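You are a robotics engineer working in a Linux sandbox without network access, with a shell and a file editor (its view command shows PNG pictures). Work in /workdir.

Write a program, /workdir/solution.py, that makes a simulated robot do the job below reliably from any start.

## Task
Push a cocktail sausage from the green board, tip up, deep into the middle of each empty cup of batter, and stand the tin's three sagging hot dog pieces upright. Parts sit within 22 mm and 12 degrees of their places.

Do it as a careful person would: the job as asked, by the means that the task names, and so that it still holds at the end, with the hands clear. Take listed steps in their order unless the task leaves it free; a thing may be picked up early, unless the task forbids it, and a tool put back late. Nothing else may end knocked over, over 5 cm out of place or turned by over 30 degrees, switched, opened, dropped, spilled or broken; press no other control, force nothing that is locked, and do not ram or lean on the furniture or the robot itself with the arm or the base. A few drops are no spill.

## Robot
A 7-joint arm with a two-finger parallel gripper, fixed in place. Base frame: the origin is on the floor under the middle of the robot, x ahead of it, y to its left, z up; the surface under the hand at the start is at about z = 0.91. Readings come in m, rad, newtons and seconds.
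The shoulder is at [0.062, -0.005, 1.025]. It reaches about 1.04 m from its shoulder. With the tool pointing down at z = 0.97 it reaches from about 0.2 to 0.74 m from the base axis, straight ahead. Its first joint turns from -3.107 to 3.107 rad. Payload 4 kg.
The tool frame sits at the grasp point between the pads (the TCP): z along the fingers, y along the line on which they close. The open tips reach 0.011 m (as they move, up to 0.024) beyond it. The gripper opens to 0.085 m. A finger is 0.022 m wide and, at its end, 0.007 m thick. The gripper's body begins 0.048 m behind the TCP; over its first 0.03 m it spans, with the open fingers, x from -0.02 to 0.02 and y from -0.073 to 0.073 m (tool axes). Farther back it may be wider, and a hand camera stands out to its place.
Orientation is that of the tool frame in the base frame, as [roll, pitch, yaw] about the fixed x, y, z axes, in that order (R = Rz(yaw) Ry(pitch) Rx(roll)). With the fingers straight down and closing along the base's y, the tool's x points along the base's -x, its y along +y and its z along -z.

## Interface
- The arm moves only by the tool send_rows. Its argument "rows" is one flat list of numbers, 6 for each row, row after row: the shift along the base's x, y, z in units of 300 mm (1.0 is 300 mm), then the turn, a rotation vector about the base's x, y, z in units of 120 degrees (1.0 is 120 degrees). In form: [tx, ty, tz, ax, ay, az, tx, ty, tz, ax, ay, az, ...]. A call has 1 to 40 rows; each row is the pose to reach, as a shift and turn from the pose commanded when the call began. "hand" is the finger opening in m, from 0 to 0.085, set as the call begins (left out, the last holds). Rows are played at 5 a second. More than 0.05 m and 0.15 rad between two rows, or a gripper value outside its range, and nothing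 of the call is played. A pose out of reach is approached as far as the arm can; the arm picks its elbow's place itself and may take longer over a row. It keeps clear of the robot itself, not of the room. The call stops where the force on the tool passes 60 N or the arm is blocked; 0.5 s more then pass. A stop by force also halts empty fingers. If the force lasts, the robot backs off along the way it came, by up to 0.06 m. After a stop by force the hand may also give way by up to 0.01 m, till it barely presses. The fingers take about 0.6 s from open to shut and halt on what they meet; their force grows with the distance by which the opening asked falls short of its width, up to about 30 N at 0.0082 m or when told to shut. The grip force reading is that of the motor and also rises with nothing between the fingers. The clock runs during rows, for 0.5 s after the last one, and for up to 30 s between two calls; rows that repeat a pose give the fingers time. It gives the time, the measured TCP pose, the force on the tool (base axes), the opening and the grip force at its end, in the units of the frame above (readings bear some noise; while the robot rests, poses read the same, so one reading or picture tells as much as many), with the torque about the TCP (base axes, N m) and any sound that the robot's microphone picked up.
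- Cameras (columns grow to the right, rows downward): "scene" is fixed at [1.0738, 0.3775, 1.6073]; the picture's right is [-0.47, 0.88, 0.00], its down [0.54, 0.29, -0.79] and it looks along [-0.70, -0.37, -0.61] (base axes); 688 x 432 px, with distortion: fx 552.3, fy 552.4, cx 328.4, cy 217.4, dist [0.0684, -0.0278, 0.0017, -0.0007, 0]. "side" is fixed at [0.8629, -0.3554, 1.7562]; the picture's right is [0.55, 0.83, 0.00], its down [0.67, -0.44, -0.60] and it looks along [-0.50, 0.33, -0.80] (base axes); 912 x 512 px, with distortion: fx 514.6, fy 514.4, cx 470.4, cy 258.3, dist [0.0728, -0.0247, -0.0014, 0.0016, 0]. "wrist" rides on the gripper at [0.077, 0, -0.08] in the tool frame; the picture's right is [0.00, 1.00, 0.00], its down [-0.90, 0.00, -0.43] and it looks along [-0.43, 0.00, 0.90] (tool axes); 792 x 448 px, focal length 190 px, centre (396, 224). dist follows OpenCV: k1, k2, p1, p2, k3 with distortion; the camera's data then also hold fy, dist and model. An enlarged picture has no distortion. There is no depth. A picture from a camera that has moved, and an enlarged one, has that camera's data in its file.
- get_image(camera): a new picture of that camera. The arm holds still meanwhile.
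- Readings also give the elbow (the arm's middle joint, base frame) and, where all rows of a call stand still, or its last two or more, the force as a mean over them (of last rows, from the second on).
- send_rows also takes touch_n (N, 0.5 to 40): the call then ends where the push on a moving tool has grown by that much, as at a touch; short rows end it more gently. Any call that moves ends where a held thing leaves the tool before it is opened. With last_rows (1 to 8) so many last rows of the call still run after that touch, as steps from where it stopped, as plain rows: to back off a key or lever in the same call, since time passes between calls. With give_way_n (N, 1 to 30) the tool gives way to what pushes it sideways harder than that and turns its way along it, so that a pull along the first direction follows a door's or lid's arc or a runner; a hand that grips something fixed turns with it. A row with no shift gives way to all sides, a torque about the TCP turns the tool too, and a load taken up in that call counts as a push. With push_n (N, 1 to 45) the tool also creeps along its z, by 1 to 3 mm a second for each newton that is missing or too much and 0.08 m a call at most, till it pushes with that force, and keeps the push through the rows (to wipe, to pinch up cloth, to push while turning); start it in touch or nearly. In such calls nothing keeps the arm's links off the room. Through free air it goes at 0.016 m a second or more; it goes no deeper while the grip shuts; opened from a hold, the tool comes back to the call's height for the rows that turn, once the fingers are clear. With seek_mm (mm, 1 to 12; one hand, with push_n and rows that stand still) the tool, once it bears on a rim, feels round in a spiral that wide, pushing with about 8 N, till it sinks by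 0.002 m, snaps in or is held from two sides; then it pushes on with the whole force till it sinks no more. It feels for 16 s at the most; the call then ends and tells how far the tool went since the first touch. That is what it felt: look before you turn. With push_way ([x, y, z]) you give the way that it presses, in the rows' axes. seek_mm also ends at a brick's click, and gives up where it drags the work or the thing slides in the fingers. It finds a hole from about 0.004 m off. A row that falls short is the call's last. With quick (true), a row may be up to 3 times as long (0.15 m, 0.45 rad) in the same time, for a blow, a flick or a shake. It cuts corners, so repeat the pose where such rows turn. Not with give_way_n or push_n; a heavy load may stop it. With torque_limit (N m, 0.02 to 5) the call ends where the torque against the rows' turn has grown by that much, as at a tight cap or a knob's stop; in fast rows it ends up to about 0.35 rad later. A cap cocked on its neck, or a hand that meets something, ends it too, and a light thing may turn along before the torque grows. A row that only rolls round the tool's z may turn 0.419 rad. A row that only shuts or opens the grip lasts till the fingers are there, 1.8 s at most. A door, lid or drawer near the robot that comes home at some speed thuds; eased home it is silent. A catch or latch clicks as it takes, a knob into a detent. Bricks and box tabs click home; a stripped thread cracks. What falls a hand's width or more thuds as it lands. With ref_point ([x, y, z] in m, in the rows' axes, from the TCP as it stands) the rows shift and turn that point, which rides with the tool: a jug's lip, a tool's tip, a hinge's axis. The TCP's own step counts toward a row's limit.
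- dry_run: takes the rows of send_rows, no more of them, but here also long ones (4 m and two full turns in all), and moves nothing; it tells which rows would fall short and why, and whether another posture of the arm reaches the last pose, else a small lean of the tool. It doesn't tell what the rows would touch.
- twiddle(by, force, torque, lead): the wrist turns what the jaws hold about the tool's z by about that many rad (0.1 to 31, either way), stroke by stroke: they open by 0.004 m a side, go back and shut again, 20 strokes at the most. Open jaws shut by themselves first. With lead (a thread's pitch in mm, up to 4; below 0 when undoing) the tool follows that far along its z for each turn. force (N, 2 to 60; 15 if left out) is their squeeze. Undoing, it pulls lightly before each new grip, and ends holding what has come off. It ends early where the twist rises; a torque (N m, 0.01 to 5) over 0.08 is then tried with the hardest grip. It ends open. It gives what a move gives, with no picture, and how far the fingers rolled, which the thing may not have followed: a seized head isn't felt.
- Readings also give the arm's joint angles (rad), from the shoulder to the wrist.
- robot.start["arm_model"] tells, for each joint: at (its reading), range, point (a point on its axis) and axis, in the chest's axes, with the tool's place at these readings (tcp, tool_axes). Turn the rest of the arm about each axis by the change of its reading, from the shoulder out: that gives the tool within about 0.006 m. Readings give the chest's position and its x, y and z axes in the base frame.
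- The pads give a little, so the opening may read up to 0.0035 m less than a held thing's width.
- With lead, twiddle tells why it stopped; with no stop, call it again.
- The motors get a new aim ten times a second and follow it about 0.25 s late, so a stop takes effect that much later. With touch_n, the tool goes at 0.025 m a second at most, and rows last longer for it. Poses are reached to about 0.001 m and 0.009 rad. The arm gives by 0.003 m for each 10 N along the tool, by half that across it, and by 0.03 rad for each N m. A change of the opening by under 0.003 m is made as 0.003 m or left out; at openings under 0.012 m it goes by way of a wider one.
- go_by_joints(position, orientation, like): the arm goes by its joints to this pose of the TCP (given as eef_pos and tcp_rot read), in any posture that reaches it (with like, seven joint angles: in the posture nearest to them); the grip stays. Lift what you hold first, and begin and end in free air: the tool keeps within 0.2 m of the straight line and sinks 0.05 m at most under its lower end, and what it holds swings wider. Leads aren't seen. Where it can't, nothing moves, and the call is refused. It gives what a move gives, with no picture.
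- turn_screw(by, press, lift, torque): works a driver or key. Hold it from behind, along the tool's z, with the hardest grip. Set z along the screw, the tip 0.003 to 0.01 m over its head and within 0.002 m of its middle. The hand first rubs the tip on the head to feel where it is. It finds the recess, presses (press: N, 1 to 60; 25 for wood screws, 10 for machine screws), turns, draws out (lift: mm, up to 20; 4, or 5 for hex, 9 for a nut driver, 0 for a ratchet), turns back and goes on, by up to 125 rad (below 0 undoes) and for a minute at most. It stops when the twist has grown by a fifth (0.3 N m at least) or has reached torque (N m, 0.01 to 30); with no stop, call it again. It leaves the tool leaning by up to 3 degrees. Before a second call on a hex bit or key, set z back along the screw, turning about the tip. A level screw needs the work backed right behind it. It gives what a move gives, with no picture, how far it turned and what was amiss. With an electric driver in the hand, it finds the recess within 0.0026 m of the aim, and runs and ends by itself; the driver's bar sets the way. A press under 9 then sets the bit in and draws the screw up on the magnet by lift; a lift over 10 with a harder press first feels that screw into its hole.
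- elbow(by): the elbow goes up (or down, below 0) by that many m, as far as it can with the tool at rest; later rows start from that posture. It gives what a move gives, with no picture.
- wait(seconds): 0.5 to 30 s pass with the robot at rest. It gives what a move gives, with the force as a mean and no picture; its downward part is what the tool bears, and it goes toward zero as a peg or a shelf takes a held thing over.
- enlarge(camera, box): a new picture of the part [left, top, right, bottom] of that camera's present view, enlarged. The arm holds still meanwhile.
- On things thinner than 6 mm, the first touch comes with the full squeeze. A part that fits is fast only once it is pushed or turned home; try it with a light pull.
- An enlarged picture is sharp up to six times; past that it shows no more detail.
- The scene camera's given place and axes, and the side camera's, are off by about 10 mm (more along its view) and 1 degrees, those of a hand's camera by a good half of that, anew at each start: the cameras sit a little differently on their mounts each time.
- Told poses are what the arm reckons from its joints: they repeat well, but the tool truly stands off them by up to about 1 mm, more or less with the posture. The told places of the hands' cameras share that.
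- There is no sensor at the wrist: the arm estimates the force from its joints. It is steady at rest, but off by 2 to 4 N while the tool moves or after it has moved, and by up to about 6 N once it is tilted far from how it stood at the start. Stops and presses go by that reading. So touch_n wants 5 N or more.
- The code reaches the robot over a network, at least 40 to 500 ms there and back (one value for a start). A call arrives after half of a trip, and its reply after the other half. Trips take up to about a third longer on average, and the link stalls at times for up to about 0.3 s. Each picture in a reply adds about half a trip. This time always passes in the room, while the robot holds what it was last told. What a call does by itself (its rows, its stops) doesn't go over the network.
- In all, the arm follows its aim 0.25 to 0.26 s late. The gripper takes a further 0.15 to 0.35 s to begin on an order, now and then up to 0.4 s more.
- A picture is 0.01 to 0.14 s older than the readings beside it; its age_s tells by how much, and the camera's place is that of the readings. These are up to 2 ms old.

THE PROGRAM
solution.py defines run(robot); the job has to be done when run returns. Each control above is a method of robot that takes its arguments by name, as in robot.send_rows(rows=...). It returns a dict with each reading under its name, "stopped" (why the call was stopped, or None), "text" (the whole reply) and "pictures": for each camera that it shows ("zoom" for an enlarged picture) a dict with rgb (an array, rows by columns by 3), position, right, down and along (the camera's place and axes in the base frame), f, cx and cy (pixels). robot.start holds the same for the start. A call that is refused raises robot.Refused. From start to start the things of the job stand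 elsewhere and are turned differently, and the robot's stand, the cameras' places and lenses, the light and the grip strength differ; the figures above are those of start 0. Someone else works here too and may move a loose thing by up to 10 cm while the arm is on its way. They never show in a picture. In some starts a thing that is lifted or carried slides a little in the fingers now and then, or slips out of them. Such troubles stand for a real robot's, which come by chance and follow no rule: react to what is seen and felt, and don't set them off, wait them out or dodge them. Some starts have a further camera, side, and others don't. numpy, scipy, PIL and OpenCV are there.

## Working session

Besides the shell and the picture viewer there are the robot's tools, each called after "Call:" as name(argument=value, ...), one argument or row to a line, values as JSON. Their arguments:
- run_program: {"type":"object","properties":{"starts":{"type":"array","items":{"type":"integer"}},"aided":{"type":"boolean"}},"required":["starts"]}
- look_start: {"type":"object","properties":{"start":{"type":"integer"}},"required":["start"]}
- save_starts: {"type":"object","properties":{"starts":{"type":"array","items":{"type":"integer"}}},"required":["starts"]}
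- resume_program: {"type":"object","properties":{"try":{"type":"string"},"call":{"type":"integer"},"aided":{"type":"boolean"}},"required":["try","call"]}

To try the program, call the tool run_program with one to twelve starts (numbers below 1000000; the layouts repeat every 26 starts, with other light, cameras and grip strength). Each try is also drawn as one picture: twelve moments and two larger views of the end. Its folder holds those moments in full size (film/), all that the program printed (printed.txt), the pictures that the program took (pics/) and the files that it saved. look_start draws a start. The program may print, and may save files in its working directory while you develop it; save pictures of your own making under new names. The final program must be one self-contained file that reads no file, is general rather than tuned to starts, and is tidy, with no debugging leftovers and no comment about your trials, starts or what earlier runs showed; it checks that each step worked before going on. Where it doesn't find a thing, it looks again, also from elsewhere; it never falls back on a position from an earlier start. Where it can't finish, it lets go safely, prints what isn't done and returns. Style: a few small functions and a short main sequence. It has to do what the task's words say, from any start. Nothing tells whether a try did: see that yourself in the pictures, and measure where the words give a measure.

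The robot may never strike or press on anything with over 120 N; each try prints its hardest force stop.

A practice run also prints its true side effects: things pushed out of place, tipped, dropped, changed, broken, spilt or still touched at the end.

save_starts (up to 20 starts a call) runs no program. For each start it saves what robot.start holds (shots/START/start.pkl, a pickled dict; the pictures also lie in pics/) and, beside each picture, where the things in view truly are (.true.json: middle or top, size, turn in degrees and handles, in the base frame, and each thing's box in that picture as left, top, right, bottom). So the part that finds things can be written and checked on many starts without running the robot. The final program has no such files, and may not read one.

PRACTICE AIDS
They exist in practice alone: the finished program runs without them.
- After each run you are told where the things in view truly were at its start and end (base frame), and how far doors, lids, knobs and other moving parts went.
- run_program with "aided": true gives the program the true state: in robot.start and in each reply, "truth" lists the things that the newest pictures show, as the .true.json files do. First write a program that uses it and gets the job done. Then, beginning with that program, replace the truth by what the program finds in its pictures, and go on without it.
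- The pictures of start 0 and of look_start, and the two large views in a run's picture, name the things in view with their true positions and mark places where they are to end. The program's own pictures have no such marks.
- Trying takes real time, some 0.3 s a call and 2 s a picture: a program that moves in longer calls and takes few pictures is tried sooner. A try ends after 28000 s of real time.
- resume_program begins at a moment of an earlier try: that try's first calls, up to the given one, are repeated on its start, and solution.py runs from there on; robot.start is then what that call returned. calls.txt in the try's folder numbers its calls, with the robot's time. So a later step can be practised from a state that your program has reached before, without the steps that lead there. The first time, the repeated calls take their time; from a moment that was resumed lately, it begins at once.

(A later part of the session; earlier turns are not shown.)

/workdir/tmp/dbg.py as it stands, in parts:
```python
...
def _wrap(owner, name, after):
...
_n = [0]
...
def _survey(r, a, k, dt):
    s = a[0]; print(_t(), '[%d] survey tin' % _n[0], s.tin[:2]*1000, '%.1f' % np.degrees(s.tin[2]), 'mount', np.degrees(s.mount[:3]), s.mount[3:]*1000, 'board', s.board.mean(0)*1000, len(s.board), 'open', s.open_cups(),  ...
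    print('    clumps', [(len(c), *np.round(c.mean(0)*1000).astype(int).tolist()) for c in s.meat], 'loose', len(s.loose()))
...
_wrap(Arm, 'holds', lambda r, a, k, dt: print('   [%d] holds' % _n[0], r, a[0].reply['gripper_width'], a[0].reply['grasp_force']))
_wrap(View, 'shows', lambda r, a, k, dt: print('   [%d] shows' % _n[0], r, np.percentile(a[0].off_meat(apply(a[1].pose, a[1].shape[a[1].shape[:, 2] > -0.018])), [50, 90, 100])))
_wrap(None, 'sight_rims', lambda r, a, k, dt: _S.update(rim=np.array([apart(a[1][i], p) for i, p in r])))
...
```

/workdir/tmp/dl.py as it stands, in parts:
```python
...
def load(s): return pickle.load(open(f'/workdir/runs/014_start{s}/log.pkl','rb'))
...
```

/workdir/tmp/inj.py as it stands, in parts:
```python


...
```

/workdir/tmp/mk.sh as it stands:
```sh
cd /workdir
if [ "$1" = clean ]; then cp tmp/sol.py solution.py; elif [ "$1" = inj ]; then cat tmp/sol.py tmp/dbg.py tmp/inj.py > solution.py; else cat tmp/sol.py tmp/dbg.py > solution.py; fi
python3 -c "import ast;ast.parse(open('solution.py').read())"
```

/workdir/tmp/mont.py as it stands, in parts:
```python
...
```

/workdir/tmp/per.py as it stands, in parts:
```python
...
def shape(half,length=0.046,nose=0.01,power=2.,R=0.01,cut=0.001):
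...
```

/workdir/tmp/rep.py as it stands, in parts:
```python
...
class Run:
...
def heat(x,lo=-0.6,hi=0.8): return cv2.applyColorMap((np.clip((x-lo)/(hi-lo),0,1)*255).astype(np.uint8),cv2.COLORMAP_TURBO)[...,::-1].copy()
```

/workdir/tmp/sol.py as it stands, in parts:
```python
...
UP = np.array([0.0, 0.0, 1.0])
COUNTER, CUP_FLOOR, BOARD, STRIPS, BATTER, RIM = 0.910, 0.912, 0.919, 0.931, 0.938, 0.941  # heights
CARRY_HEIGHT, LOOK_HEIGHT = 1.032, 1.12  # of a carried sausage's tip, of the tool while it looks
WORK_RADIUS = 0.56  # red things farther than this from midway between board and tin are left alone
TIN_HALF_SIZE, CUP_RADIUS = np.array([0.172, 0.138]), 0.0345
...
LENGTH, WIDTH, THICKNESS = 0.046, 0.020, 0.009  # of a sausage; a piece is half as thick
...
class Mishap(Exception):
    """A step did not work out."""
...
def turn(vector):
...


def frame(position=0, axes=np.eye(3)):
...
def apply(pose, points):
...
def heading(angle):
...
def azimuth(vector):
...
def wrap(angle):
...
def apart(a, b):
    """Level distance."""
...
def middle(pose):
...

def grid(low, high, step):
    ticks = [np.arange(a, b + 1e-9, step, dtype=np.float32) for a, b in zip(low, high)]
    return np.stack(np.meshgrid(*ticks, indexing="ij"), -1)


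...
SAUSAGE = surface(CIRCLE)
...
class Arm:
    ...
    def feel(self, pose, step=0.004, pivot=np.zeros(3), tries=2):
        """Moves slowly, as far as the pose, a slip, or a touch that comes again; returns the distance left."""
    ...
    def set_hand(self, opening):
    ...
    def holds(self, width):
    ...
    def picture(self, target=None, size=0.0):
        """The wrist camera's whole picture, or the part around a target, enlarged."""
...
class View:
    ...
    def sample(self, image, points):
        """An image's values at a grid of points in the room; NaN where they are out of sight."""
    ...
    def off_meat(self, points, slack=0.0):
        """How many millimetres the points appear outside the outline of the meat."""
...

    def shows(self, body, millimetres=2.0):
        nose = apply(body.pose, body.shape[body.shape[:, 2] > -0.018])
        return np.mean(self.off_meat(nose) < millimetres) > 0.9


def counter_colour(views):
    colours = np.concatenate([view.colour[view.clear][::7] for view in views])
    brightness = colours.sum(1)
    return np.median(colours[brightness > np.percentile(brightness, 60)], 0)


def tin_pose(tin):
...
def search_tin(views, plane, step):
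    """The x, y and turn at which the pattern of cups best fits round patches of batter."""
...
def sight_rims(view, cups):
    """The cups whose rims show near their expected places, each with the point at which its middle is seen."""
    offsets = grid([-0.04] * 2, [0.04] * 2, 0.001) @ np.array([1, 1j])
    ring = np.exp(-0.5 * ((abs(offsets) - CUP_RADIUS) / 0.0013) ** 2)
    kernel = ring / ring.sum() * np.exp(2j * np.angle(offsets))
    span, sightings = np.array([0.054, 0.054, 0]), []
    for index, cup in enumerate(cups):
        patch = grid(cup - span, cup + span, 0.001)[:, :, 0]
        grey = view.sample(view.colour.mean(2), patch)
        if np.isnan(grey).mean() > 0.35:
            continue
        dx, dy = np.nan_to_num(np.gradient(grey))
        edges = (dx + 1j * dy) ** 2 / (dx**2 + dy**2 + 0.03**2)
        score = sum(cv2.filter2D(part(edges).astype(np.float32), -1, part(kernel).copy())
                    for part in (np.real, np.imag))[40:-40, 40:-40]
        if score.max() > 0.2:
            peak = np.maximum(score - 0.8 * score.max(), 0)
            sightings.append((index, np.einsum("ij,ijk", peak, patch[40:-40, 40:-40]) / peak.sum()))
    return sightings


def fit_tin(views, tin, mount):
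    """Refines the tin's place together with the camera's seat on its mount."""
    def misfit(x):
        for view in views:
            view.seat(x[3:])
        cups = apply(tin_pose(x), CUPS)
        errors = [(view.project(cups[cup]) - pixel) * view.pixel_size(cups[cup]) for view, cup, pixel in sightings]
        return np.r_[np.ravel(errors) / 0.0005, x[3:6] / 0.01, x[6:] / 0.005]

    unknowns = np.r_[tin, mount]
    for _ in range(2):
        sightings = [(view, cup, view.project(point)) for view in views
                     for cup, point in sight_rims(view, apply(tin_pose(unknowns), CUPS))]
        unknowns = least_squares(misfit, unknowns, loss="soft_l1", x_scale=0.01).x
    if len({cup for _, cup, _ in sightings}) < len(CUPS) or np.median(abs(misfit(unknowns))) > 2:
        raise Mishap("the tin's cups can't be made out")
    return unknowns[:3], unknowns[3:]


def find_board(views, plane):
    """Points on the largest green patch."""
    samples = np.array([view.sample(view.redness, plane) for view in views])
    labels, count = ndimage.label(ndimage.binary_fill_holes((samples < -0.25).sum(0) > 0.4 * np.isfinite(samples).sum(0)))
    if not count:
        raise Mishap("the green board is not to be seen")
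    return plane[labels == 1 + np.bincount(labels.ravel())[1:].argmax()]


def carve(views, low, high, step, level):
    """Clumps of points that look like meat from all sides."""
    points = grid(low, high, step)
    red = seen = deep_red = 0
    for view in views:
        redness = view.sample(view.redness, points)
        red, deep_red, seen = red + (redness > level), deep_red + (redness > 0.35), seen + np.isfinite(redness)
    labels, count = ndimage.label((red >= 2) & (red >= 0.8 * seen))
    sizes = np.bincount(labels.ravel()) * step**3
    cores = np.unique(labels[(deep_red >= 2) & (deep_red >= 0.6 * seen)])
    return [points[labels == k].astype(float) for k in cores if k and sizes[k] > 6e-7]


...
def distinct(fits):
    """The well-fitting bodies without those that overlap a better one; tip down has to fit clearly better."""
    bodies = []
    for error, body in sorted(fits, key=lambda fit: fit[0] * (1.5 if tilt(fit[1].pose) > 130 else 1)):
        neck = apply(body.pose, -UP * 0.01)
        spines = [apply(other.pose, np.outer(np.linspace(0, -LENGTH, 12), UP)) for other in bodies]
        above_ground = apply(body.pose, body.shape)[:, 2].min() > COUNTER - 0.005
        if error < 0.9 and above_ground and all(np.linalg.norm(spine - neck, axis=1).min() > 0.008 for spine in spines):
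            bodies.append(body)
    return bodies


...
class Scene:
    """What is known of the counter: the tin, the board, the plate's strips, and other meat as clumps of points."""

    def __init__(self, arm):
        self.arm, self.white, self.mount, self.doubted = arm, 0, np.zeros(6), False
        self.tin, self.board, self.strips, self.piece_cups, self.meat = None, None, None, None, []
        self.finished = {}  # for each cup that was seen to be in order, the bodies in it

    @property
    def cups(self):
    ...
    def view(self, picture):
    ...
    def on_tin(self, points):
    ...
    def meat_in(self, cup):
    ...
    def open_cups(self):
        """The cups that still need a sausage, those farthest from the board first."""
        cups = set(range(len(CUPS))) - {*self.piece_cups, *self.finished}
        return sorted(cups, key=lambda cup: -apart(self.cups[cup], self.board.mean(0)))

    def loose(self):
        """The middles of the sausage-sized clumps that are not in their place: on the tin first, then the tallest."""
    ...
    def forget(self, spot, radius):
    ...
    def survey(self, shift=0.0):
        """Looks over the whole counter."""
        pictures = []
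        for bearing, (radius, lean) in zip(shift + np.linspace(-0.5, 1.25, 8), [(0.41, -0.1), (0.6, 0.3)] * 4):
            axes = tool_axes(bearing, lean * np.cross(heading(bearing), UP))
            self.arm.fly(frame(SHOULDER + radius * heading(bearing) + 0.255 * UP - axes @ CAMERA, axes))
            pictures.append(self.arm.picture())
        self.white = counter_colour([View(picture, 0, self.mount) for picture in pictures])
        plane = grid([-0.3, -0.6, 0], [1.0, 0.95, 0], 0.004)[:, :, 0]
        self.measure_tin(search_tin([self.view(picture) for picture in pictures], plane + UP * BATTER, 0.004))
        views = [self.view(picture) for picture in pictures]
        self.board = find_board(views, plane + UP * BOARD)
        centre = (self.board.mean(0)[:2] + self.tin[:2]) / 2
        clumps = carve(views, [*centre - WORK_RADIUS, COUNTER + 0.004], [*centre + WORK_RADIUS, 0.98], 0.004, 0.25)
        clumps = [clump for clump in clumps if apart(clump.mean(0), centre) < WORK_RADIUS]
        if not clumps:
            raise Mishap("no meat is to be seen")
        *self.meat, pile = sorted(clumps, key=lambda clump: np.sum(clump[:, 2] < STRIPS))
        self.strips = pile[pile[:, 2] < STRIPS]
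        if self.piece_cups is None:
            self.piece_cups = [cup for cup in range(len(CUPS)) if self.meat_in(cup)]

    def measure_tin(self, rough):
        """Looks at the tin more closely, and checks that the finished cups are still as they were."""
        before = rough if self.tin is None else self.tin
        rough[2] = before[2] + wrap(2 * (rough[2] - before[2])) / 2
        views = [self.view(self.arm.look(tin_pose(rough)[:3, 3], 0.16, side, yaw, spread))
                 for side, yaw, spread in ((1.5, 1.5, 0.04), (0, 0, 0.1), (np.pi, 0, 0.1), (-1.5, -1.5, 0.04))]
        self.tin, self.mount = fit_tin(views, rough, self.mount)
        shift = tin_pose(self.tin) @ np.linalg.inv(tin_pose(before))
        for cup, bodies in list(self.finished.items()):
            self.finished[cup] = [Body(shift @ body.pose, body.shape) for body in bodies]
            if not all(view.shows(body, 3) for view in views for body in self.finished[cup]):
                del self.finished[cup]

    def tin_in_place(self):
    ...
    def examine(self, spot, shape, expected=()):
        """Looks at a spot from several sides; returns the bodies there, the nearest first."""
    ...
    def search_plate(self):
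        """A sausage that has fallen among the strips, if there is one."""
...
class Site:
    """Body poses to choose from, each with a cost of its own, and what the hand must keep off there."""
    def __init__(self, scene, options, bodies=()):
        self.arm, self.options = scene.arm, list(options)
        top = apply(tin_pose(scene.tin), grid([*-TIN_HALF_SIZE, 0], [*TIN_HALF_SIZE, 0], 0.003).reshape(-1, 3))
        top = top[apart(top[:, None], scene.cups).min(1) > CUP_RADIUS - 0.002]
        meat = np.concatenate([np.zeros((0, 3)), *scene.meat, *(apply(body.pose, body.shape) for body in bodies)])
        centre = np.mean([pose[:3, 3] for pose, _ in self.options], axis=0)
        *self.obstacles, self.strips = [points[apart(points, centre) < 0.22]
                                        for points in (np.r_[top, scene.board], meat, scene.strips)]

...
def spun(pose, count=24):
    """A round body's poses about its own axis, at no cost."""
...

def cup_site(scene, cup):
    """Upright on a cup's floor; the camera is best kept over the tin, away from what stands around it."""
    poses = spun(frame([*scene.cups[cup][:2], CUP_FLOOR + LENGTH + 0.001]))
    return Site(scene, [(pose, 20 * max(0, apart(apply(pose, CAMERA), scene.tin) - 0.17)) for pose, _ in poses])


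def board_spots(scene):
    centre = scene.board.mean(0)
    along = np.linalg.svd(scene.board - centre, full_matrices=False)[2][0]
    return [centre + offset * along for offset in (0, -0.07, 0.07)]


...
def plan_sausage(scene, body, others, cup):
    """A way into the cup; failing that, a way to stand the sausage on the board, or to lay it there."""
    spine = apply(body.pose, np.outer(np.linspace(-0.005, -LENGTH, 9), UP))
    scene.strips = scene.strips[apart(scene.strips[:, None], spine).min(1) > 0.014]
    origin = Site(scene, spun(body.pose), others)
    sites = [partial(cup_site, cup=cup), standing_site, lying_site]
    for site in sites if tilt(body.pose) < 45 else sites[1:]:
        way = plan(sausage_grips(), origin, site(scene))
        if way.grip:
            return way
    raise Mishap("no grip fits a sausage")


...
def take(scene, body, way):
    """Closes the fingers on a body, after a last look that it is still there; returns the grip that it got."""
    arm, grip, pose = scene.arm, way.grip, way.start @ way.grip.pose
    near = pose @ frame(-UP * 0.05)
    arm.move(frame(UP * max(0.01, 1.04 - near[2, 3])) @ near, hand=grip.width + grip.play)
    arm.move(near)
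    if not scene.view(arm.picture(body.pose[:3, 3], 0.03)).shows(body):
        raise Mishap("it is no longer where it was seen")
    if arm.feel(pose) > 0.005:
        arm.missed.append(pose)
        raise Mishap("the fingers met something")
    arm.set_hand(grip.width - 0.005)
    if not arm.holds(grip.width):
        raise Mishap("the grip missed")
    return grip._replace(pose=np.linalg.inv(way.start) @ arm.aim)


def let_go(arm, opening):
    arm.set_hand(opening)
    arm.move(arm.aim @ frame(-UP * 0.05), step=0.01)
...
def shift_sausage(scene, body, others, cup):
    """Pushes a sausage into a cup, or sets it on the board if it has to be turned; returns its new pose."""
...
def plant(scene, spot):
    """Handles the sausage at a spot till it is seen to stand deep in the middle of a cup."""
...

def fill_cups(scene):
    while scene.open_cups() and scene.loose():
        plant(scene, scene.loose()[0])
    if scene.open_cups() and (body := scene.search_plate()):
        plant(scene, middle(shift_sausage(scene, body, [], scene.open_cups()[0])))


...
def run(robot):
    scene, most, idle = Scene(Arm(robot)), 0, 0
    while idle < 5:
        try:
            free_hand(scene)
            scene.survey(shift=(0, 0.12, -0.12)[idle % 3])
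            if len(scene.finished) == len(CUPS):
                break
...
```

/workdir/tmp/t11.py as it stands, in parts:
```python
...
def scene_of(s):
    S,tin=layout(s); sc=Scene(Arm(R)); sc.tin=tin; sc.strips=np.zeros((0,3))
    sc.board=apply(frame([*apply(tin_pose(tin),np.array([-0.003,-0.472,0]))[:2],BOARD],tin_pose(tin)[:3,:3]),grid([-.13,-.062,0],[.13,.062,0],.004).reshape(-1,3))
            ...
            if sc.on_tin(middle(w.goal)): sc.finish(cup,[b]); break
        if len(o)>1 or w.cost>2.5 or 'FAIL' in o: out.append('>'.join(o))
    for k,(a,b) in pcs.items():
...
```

```bash
cd /workdir; python3 - <<'E'
s=open('tmp/sol.py').read()
def rep(a,b):
    global s
    assert s.count(a)==1,(s.count(a),a)
    s=s.replace(a,b)
def between(a,b,new):
    global s
    i=s.index(a); j=s.index(b,i); s=s[:i]+new+s[j:]
between('    def shows(','def counter_colour','''    def shows(self, body):
        """Whether there is meat where the body's upper part should be."""
        points = apply(body.pose, body.shape)
        return np.mean(self.off_meat(points[points[:, 2] >= np.median(points[:, 2])]) < 4) > 0.9

    def ring_match(self, patch, radius):
        """How well the edges run along a circle about each point of a level grid."""
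        step = apart(patch[0, 0], patch[1, 0])
        ticks = step * np.arange(-int(radius / step) - 6, int(radius / step) + 7)
        offsets = ticks[:, None] + 1j * ticks
        ring = np.exp(-0.5 * ((abs(offsets) - radius) / (1.3 * step)) ** 2)
        kernel = ring / ring.sum() * np.exp(2j * np.angle(offsets))
        dx, dy = np.nan_to_num(np.gradient(self.sample(self.colour.mean(2), patch)))
        edges = (dx + 1j * dy) ** 2 / (dx**2 + dy**2 + 0.03**2)
        return sum(cv2.filter2D(part(edges).astype(np.float32), -1, part(kernel).copy()) for part in (np.real, np.imag))


''')
between('''    offsets = grid([-0.04] * 2, [0.04] * 2, 0.001)''','def fit_tin','''    span, sightings = np.array([0.054, 0.054, 0]), []
    for index, cup in enumerate(cups):
        patch = grid(cup - span, cup + span, 0.001)[:, :, 0]
        score = view.ring_match(patch, CUP_RADIUS)[40:-40, 40:-40]
        if score.max() > 0.2 and np.isnan(view.sample(view.redness, patch)).mean() < 0.35:
            peak = np.maximum(score - 0.8 * score.max(), 0)
            sightings.append((index, np.einsum("ij,ijk", peak, patch[40:-40, 40:-40]) / peak.sum()))
    return sightings


''')
between('def find_board','def carve','''def share(views, plane, test):
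    """At each point, the share of the views whose colour there passes a test."""
    samples = np.array([view.sample(test(view), plane) for view in views])
    return np.nansum(samples, 0) / np.maximum(np.isfinite(samples).sum(0), 1)


def find_board(views, plane):
    """Points on the largest green patch."""
    labels, count = ndimage.label(ndimage.binary_fill_holes(share(views, plane, lambda v: v.redness < -0.25) > 0.4))
    if not count:
        raise Mishap("the green board is not to be seen")
    return plane[labels == 1 + np.bincount(labels.ravel())[1:].argmax()]


def find_rims(views, plane, tin):
    """Points just outside the rims of the plate and of the bowl of batter beside the tin."""
    yellow = share(views, plane + UP * BATTER, lambda v: v.colour[..., :2].min(2) - v.colour[..., 2] > 0.3)
    bowl_like = np.minimum(ndimage.gaussian_filter(yellow, 10), 0.2) * (abs(apart(plane, tin) - 0.35) < 0.1)
    circle, rims = np.array([heading(angle) for angle in np.radians(np.arange(360))]), []
    for (radius, height), weight, margin in ((PLATE, 1, 0.002), (BOWL, bowl_like, 0.008)):
        score = weight * sum(view.ring_match(plane + UP * height, radius) for view in views)
        rims.append(plane.reshape(-1, 3)[score.argmax()] + UP * (height + margin) + circle * (radius + margin))
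    return np.concatenate(rims)


''')
rep('WORK_RADIUS = 0.56','PLATE, BOWL = (0.119, 0.932), (0.153, 1.011)  # their rims\' radius and height\nWORK_RADIUS = 0.56')
rep('''        neck = apply(body.pose, -UP * 0.01)
        spines = [apply(other.pose, np.outer(np.linspace(0, -LENGTH, 12), UP)) for other in bodies]
        above_ground = apply(body.pose, body.shape)[:, 2].min() > COUNTER - 0.005
        if error < 0.9 and above_ground and all(np.linalg.norm(spine - neck, axis=1).min() > 0.008 for spine in spines):
''','''        gaps = [np.linalg.norm(spine(other.pose) - spine(body.pose)[2:7, None], axis=-1).min() for other in bodies]
        above_ground = apply(body.pose, body.shape)[:, 2].min() > COUNTER - 0.005
        if error < 0.9 and above_ground and min(gaps, default=1) > 0.008:
''')
rep('''def grid(low''','''def spine(pose):
    """Points along a body's axis, from its tip."""
    return apply(pose, np.outer(np.linspace(0, -LENGTH, 12), UP))


def grid(low''')
rep('''    spine = apply(body.pose, np.outer(np.linspace(-0.005, -LENGTH, 9), UP))
    scene.strips = scene.strips[apart(scene.strips[:, None], spine).min(1) > 0.014]
''','''    scene.strips = scene.strips[apart(scene.strips[:, None], spine(body.pose)[1:]).min(1) > 0.014]
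''')
rep('''the tin, the board, the plate's strips, and other meat as clumps of points."""''','''the tin, and as points the board, the rims, the plate's strips and other meat."""''')
rep('''        self.tin, self.board, self.strips, self.piece_cups, self.meat = None, None, None, None, []
''','''        self.tin = self.board = self.rims = self.strips = self.piece_cups = None
        self.meat = []
''')
rep('''        self.measure_tin(search_tin([self.view(picture) for picture in pictures], plane + UP * BATTER, 0.004))
        views = [self.view(picture) for picture in pictures]
        self.board = find_board(views, plane + UP * BOARD)
''','''        closer = self.measure_tin(search_tin([self.view(picture) for picture in pictures], plane + UP * BATTER, 0.004))
        views = [self.view(picture) for picture in pictures]
        self.board, self.rims = find_board(views, plane + UP * BOARD), find_rims(views + closer, plane, self.tin)
''')
rep('''"""Looks at the tin more closely, and checks that the finished cups are still as they were."""''','''"""Looks at the tin more closely and checks that finished cups are still as they were; returns the views."""''')
rep('''            if not all(view.shows(body, 3) for view in views for body in self.finished[cup]):
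                del self.finished[cup]
''','''            if not all(view.shows(body) for view in views for body in self.finished[cup]):
                del self.finished[cup]
        return views
''')
rep('np.r_[top, scene.board], meat','np.r_[top, scene.board, scene.rims], meat')
between('def cup_site','def board_spots','''def cup_site(scene, cup):
    return Site(scene, spun(frame([*scene.cups[cup][:2], CUP_FLOOR + LENGTH + 0.001])))


''')
between('''    if not scene.view(arm.picture(body.pose''','''    return grip._replace''','''    arm.missed.append(pose)
    if not scene.view(arm.picture(middle(body.pose), 0.04)).shows(body):
        raise Mishap("it is no longer where it was seen")
    if arm.feel(pose) > 0.005:
        raise Mishap("the fingers met something")
    arm.set_hand(grip.width - 0.005)
    if not arm.holds(grip.width):
        raise Mishap("the grip missed")
    arm.missed.pop()
''')
rep('''        """The cups that still need a sausage, those farthest from the board first."""''','''        """The cups that still need a sausage, the empty ones that are farthest from the board first."""''')
rep('key=lambda cup: -apart(self.cups[cup], self.board.mean(0)))','key=lambda cup: (self.meat_in(cup), -apart(self.cups[cup], self.board.mean(0))))')
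rep('''def fill_cups(scene):
    while scene.open_cups() and scene.loose():
        plant(scene, scene.loose()[0])
    if scene.open_cups() and (body''','''def fill_cups(scene, skip):
    """Plants the loose sausages but for the first few, then one that may have fallen on the plate."""
    while scene.open_cups() and scene.loose()[skip:]:
        plant(scene, scene.loose()[skip])
    if scene.open_cups() and not skip and (body''')
rep('''            fill_cups(scene)
            if not scene.open_cups() or idle > 2:''','''            fill_cups(scene, skip=max(0, idle - 3))
            if not scene.open_cups() or idle > 3:''')
rep('while idle < 5:','while idle < 6:')
open('tmp/sol.py','w').write(s)
d=open('tmp/dbg.py').read()
d=d.replace("_wrap(View, 'shows', lambda r, a, k, dt: print('   [%d] shows' % _n[0], r, np.percentile(a[0].off_meat(apply(a[1].pose, a[1].shape[a[1].shape[:, 2] > -0.018])), [50, 90, 100])))",
"def _shows(r, a, k, dt):\n    p = apply(a[1].pose, a[1].shape); print('   [%d] shows' % _n[0], r, np.percentile(a[0].off_meat(p[p[:, 2] >= np.median(p[:, 2])]), [50, 90, 100]))\n_wrap(View, 'shows', _shows)")
d=d.replace("'open', s.open_cups()","'rims', apply(np.linalg.inv(tin_pose(s.tin)), s.rims.reshape(2,-1,3).mean(1))[:,:2].ravel()*1000, 'open', s.open_cups()")
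open('tmp/dbg.py','w').write(d)
t=open('tmp/t11.py').read()
t=t.replace("sc.strips=np.zeros((0,3))","sc.strips=np.zeros((0,3)); C=np.array([heading(a) for a in np.radians(np.arange(360))]); sc.rims=apply(frame([*tin[:2],0],turn(UP*tin[2])),np.r_[[-.018,-.267,.934]+.121*C,[.209,.279,1.019]+.161*C])")
t=t.replace("if len(o)>1 or w.cost>2.5","if cup==2: out.append('[yaw%.0f %s]'%(np.degrees(wrap(azimuth((w.goal@w.grip.pose)[:3,0])-sc.tin[2])),o[-1]))\n        if len(o)>1 or w.cost>2.5")
open('tmp/t11.py','w').write(t)
E
cd tmp; cat > t30.py <<'E'
from rep import *
import pickle,time
for n,(d,tin,mount) in pickle.load(open('surv.pkl','rb')).items():
    r=Run(d); t0=time.time(); sc=r.survey(); print(n[4:],np.abs(sc.tin-tin).max().round(4),(apply(np.linalg.inv(tin_pose(sc.tin)), sc.rims.reshape(2,-1,3).mean(1))[:,:2].ravel()*1000).round(),len(sc.board),len(sc.loose()),'%.0fs'%(time.time()-t0),end=' | ',flush=True)
E
python3 t30.py
```

```text
start10 0.0 [ -20. -266.  211.  278.] 1919 9 3s | start11 0.0 [ -20. -264.  205.  278.] 1995 9 3s | start12 0.0 [ -20. -267.  212.  278.] 2022 9 3s | start14 0.0 [ -19. -266.  210.  279.] 1990 9 3s | start16 0.0 [ -20. -263.  209.  285.] 2006 9 3s | start21 0.0 [ -21. -268.  208.  280.] 1965 9 3s | start24 0.0 [ -17. -265.  210.  279.] 1756 9 3s | start5 0.0 [ -19. -265.  210.  280.] 1982 9 3s | start16 0.0 [ -20. -269.  209.  279.] 1985 9 3s | start36 0.0 [ -18. -265.  210.  283.] 1931 9 2s | start37 0.0 [ -19. -266.  212.  277.] 1993 9 3s | start39 0.0 [ -18. -266.  212.  273.] 1919 9 3s | start43 0.0 [ -22. -265.  207.  277.] 1987 9 3s | start45 0.0 [ -20. -268.  208.  275.] 1965 9 3s | start48 0.0 [ -18. -266.  209.  276.] 1957 9 3s | start49 0.0 [ -19. -268.  210.  284.] 1994 9 3s | start16 0.0 [ -22. -269.  208.  280.] 2007 9 3s |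 start26 0.0 [ -16. -268.  -16. -272.] 1791 8 2s | start27 0.0 [ -18. -267.  210.  277.] 1967 9 2s | start28 0.0 [ -21. -266.  207.  279.] 2040 9 2s | start29 0.0 [ -20. -268.  211.  276.] 1987 9 3s | start30 0.0 [ -18. -268.  211.  284.] 1990 9 3s | start33 0.0 [ -21. -267.  212.  282.] 1911 9 3s | start34 0.0 [ -21. -268.  210.  277.] 1920 9 3s | 
```

```bash
cd /workdir/tmp; (timeout 560 python3 t11.py $(seq 0 12) > o1.txt 2>&1 &  timeout 560 python3 t11.py $(seq 13 25) > o2.txt 2>&1; wait); cat o1.txt o2.txt | sed -E 's/spread [0-9]+ \[[^]]*\]//; s/ w20//g; s/ m0.0//g'
```

```text
0  [yaw60 c1.2 p10] | c5.2 p30 | c2.3 p22 w9 | c4.8 p8 w9 5s
1  [yaw60 c1.2 p10] | c5.2 p30 | c2.3 p22 w9 | c4.9 p8 w9 5s
2  [yaw60 c1.1 p10] | c5.3 p30 | c2.2 p22 w9 | c4.9 p22 w9 5s
3  [yaw60 c1.1 p10] | c5.3 p30 | c2.3 p22 w9 | c4.9 p22 w9 5s
4  [yaw60 c1.6 p20] | c5.3 p30 | c2.3 p22 w9 | c4.8 p8 w9 5s
5  [yaw45 c1.3 p10] c4.0 p50>c0.9 p0 | c5.2 p30 | c2.3 p22 w9 | c5.0 p22 w9 m0.1 5s
6  [yaw60 c1.7 p20] | c5.3 p30 | c2.3 p22 w9 | c4.8 p8 w9 5s
7  [yaw45 c1.5 p10] | c5.2 p30 | c2.3 p22 w9 | c5.0 p22 w9 m0.1 5s
8  [yaw75 c0.9 p0] | c5.4 p0 | c2.3 p22 w9 | c4.9 p30 w9 5s
9  [yaw60 c1.7 p20] | c5.3 p30 | c2.3 p22 w9 | c4.8 p8 w9 5s
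10  [yaw60 c2.5 p20] c10.5 p70>c4.2 p50>c0.8 p0 | c5.4 p8 | c2.8 p30 w9 | c5.2 p8 w9 7s
11  [yaw60 c1.1 p10] | c5.2 p30 | c2.3 p22 w9 | c5.3 p22 w9 m0.4 5s
12  [yaw60 c1.6 p20] c13.7 p100>c3.9 p40>c0.9 p0 | c5.3 p30 | c2.3 p22 w9 | c4.8 p8 w9 8s
13  [yaw60 c1.7 p20] | c5.2 p15 | c2.3 p22 w9 | c5.4 p15 w9 m0.4 5s
14  [yaw45 c1.4 p10] c4.5 p50>c0.9 p0 | c5.2 p30 | c2.3 p22 w9 | c5.0 p22 w9 m0.1 5s
15  [yaw60 c1.1 p10] | c5.2 p30 | c2.3 p22 w9 | c4.9 p8 w9 5s
16  [yaw75 c0.9 p0] c12.4 p90>c3.9 p40>c0.9 p0 | c5.3 p30 | c2.2 p22 w9 | c4.9 p30 w9 7s
17  [yaw60 c1.6 p20] c6.9 p60>c0.9 p0 | c5.3 p15 | c2.3 p22 w9 | c4.9 p8 w9 m0.1 5s
18  [yaw60 c1.1 p10] | c5.2 p30 | c2.3 p22 w9 | c4.9 p8 w9 5s
19  [yaw60 c1.2 p10] c4.8 p60>c0.9 p0 | c5.3 p30 | c2.3 p22 w9 | c4.9 p22 w9 5s
20  [yaw60 c1.1 p10] | c5.2 p30 | c2.3 p22 w9 | c4.9 p8 w9 6s
21  [yaw60 c1.1 p10] c3.1 p30 | c5.3 p30 | c2.2 p22 w9 | c4.9 p22 w9 5s
22  [yaw60 c1.2 p10] c12.4 p90>c3.9 p40>c0.9 p0 | c5.3 p30 | c2.3 p22 w9 | c4.9 p22 w9 7s
23  [yaw60 c1.1 p10] c12.3 p90>c3.9 p40>c0.9 p0 | c5.3 p30 | c2.3 p22 w9 | c4.9 p22 w9 8s
24  [yaw45 c1.9 p20] | c5.2 p15 | c2.3 p15 w9 | c4.8 p8 w9 4s
25  [yaw60 c1.2 p10] | c5.2 p30 | c2.3 p22 w9 | c4.8 p8 w9 5s
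```

```bash
cd /workdir/tmp; cat > t29.py <<'E'
from rep import *
r=Run('016_start26'); sc=r.survey(); print([(len(c), *np.round(c.mean(0)*1000).astype(int).tolist()) for c in sc.meat],r.white)
V=[r.view(i) for i in range(12)]; P=grid([.2,-.45,0],[.95,.8,0],.002)[:,:,0]
a=share(V,P+UP*.938,lambda v: v.colour[..., :2].min(2) - v.colour[..., 2] > 0.3); b=share(V[:8],P+UP*.938,lambda v:v.redness)
im=np.vstack([heat(a,0,1),heat(b)]); t=np.vstack([cv2.resize(V[i].picture['rgb'],(665,376)) for i in (2,3)])
Image.fromarray(np.hstack([im,t[:len(im)]])).save('m.png')
E
python3 t29.py
```

```text
[(60, 359, 376, 950), (147, 382, 398, 953), (101, 438, 377, 949), (34, 453, 269, 949), (108, 462, 308, 952), (108, 464, 402, 953), (136, 520, -162, 944), (167, 333, -56, 936), (173, 647, 70, 933), (174, 688, 109, 933), (242, 335, -260, 936), (243, 661, -74, 933), (518, 597, -141, 940), (319, 709, -188, 933)] [5.25 5.13 4.86]
```

View /workdir/tmp/m.png

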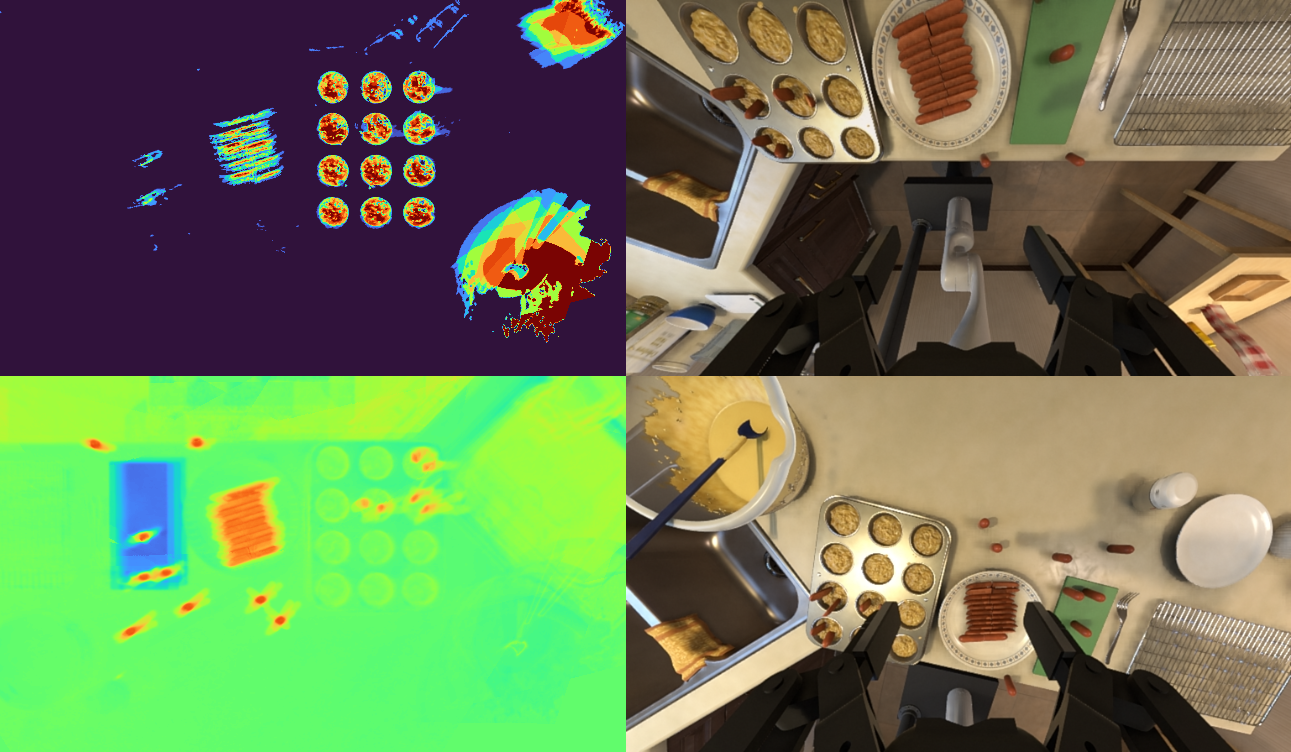

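```bash
cd /workdir; cat > tmp/ed.py <<'E'
class Ed:
    def __init__(e,f='/workdir/tmp/sol.py'): e.f=f; e.s=open(f).read()
    def rep(e,a,b):
        assert e.s.count(a)==1,(e.s.count(a),a); e.s=e.s.replace(a,b)
    def between(e,a,b,new):
        assert e.s.count(a)==1,(e.s.count(a),a); i=e.s.index(a); j=e.s.index(b,i) if b else len(e.s); e.s=e.s[:i]+new+e.s[j:]
    def save(e): open(e.f,'w').write(e.s)
E
cd tmp; python3 - <<'E'
from ed import Ed
e=Ed()
e.rep('''    yellow = share(views, plane + UP * BATTER, lambda v: v.colour[..., :2].min(2) - v.colour[..., 2] > 0.3)
''','''    yellow = share(views, plane + UP * BATTER, lambda v: (v.colour @ [0, 1, -1] > 0.3) & (abs(v.redness) < 0.19))
''')
e.between('    def loose(self):','    def forget','''    def astray(self, points):
        """Whether meat at these points is outside the cups that already have theirs."""
        return apart(points[..., None, :], self.cups[[*self.piece_cups, *self.finished]]).min(-1, initial=1) > 0.04

    def loose(self):
        """The middles of the clumps that may be sausages not yet in place: on the tin first, then the tallest."""
        clumps = [clump[self.astray(clump)] for clump in self.meat]
        clumps = [clump for clump in clumps if len(clump) > 50 and clump[:, 2].min() < RIM + 0.005]
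        clumps.sort(key=lambda clump: (not self.on_tin(clump.mean(0)), -np.percentile(clump[:, 2], 80)))
        return [clump.mean(0) for clump in clumps]

''')
e.rep('''        bodies = scene.examine(spot, SAUSAGE, expected)
        scene.forget(spot, 0.02)
        if not bodies or apart(middle(bodies[0].pose), spot) > 0.03:
            return
        body, cup = bodies[0], scene.open_cups()[0]
''','''        bodies = [body for body in scene.examine(spot, SAUSAGE, expected) if scene.astray(middle(body.pose))]
        scene.forget(spot, 0.02)
        if not bodies:
            return
        body, cup = bodies[0], scene.open_cups()[0]
        scene.forget(middle(body.pose), 0.02)
''')
e.between('def fill_cups','def straighten','''def fill_cups(scene, idle):
    """Plants the loose sausages. After idle rounds it also searches the plate, and later passes over the first few."""
    skip = max(0, idle - 3)
    while scene.open_cups() and scene.loose()[skip:]:
        plant(scene, scene.loose()[skip])
    if scene.open_cups() and idle and (body := scene.search_plate()):
        plant(scene, middle(shift_sausage(scene, body, [], scene.open_cups()[0])))


''')
e.rep("fill_cups(scene, skip=max(0, idle - 3))","fill_cups(scene, idle)")
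e.save()
E
cat >> t30.py <<'E'
E
python3 t30.py | tr '|' '\n' | awk '{print $1,$(NF-4),$(NF-3)}' | tr '\n' ' '
```

```text
start10 211. 278.] start11 205. 278.] start12 212. 278.] start14 210. 279.] start16 209. 285.] start21 208. 280.] start24 210. 279.] start5 210. 280.] start16 209. 279.] start36 210. 283.] start37 212. 277.] start39 212. 273.] start43 207. 277.] start45 208. 275.] start48 209. 276.] start49 210. 284.] start16 208. 280.] start26 210. 279.] start27 210. 277.] start28 207. 279.] start29 211. 276.] start30 211. 284.] start33 212. 282.] start34 210. 277.] awk: cmd. line:1: (FILENAME=- FNR=25) fatal: attempt to access field -4
```

```bash
cd /workdir && ls && ls tmp && cat tmp/mk.sh && wc tmp/sol.py
```

```text
pics
runs
shots
solution.py
start0
tmp
a.txt
b.txt
base.py
col.py
dbg.py
dl.py
drop.py
ed.py
exp1.py
inj.py
lay.py
lst.py
m.png
mk.sh
mont.py
o1.txt
o2.txt
per.py
rep.py
sol.py
sol_v1.py
surv.pkl
t1.py
t10.py
t11.py
t12.py
t13.py
t14.py
t15.py
t16.py
t17.py
t18.py
t19.py
t2.py
t20.py
t21.py
t22.py
t23.py
t24.py
t25.py
t26.py
t27.py
t28.py
t29.py
t3.py
t30.py
t4.py
t5.py
t6.py
t7.py
t8.py
t9.py
cd /workdir
if [ "$1" = clean ]; then cp tmp/sol.py solution.py; elif [ "$1" = inj ]; then cat tmp/sol.py tmp/dbg.py tmp/inj.py > solution.py; else cat tmp/sol.py tmp/dbg.py > solution.py; fi
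python3 -c "import ast;ast.parse(open('solution.py').read())"
  935  5635 45984 tmp/sol.py
```

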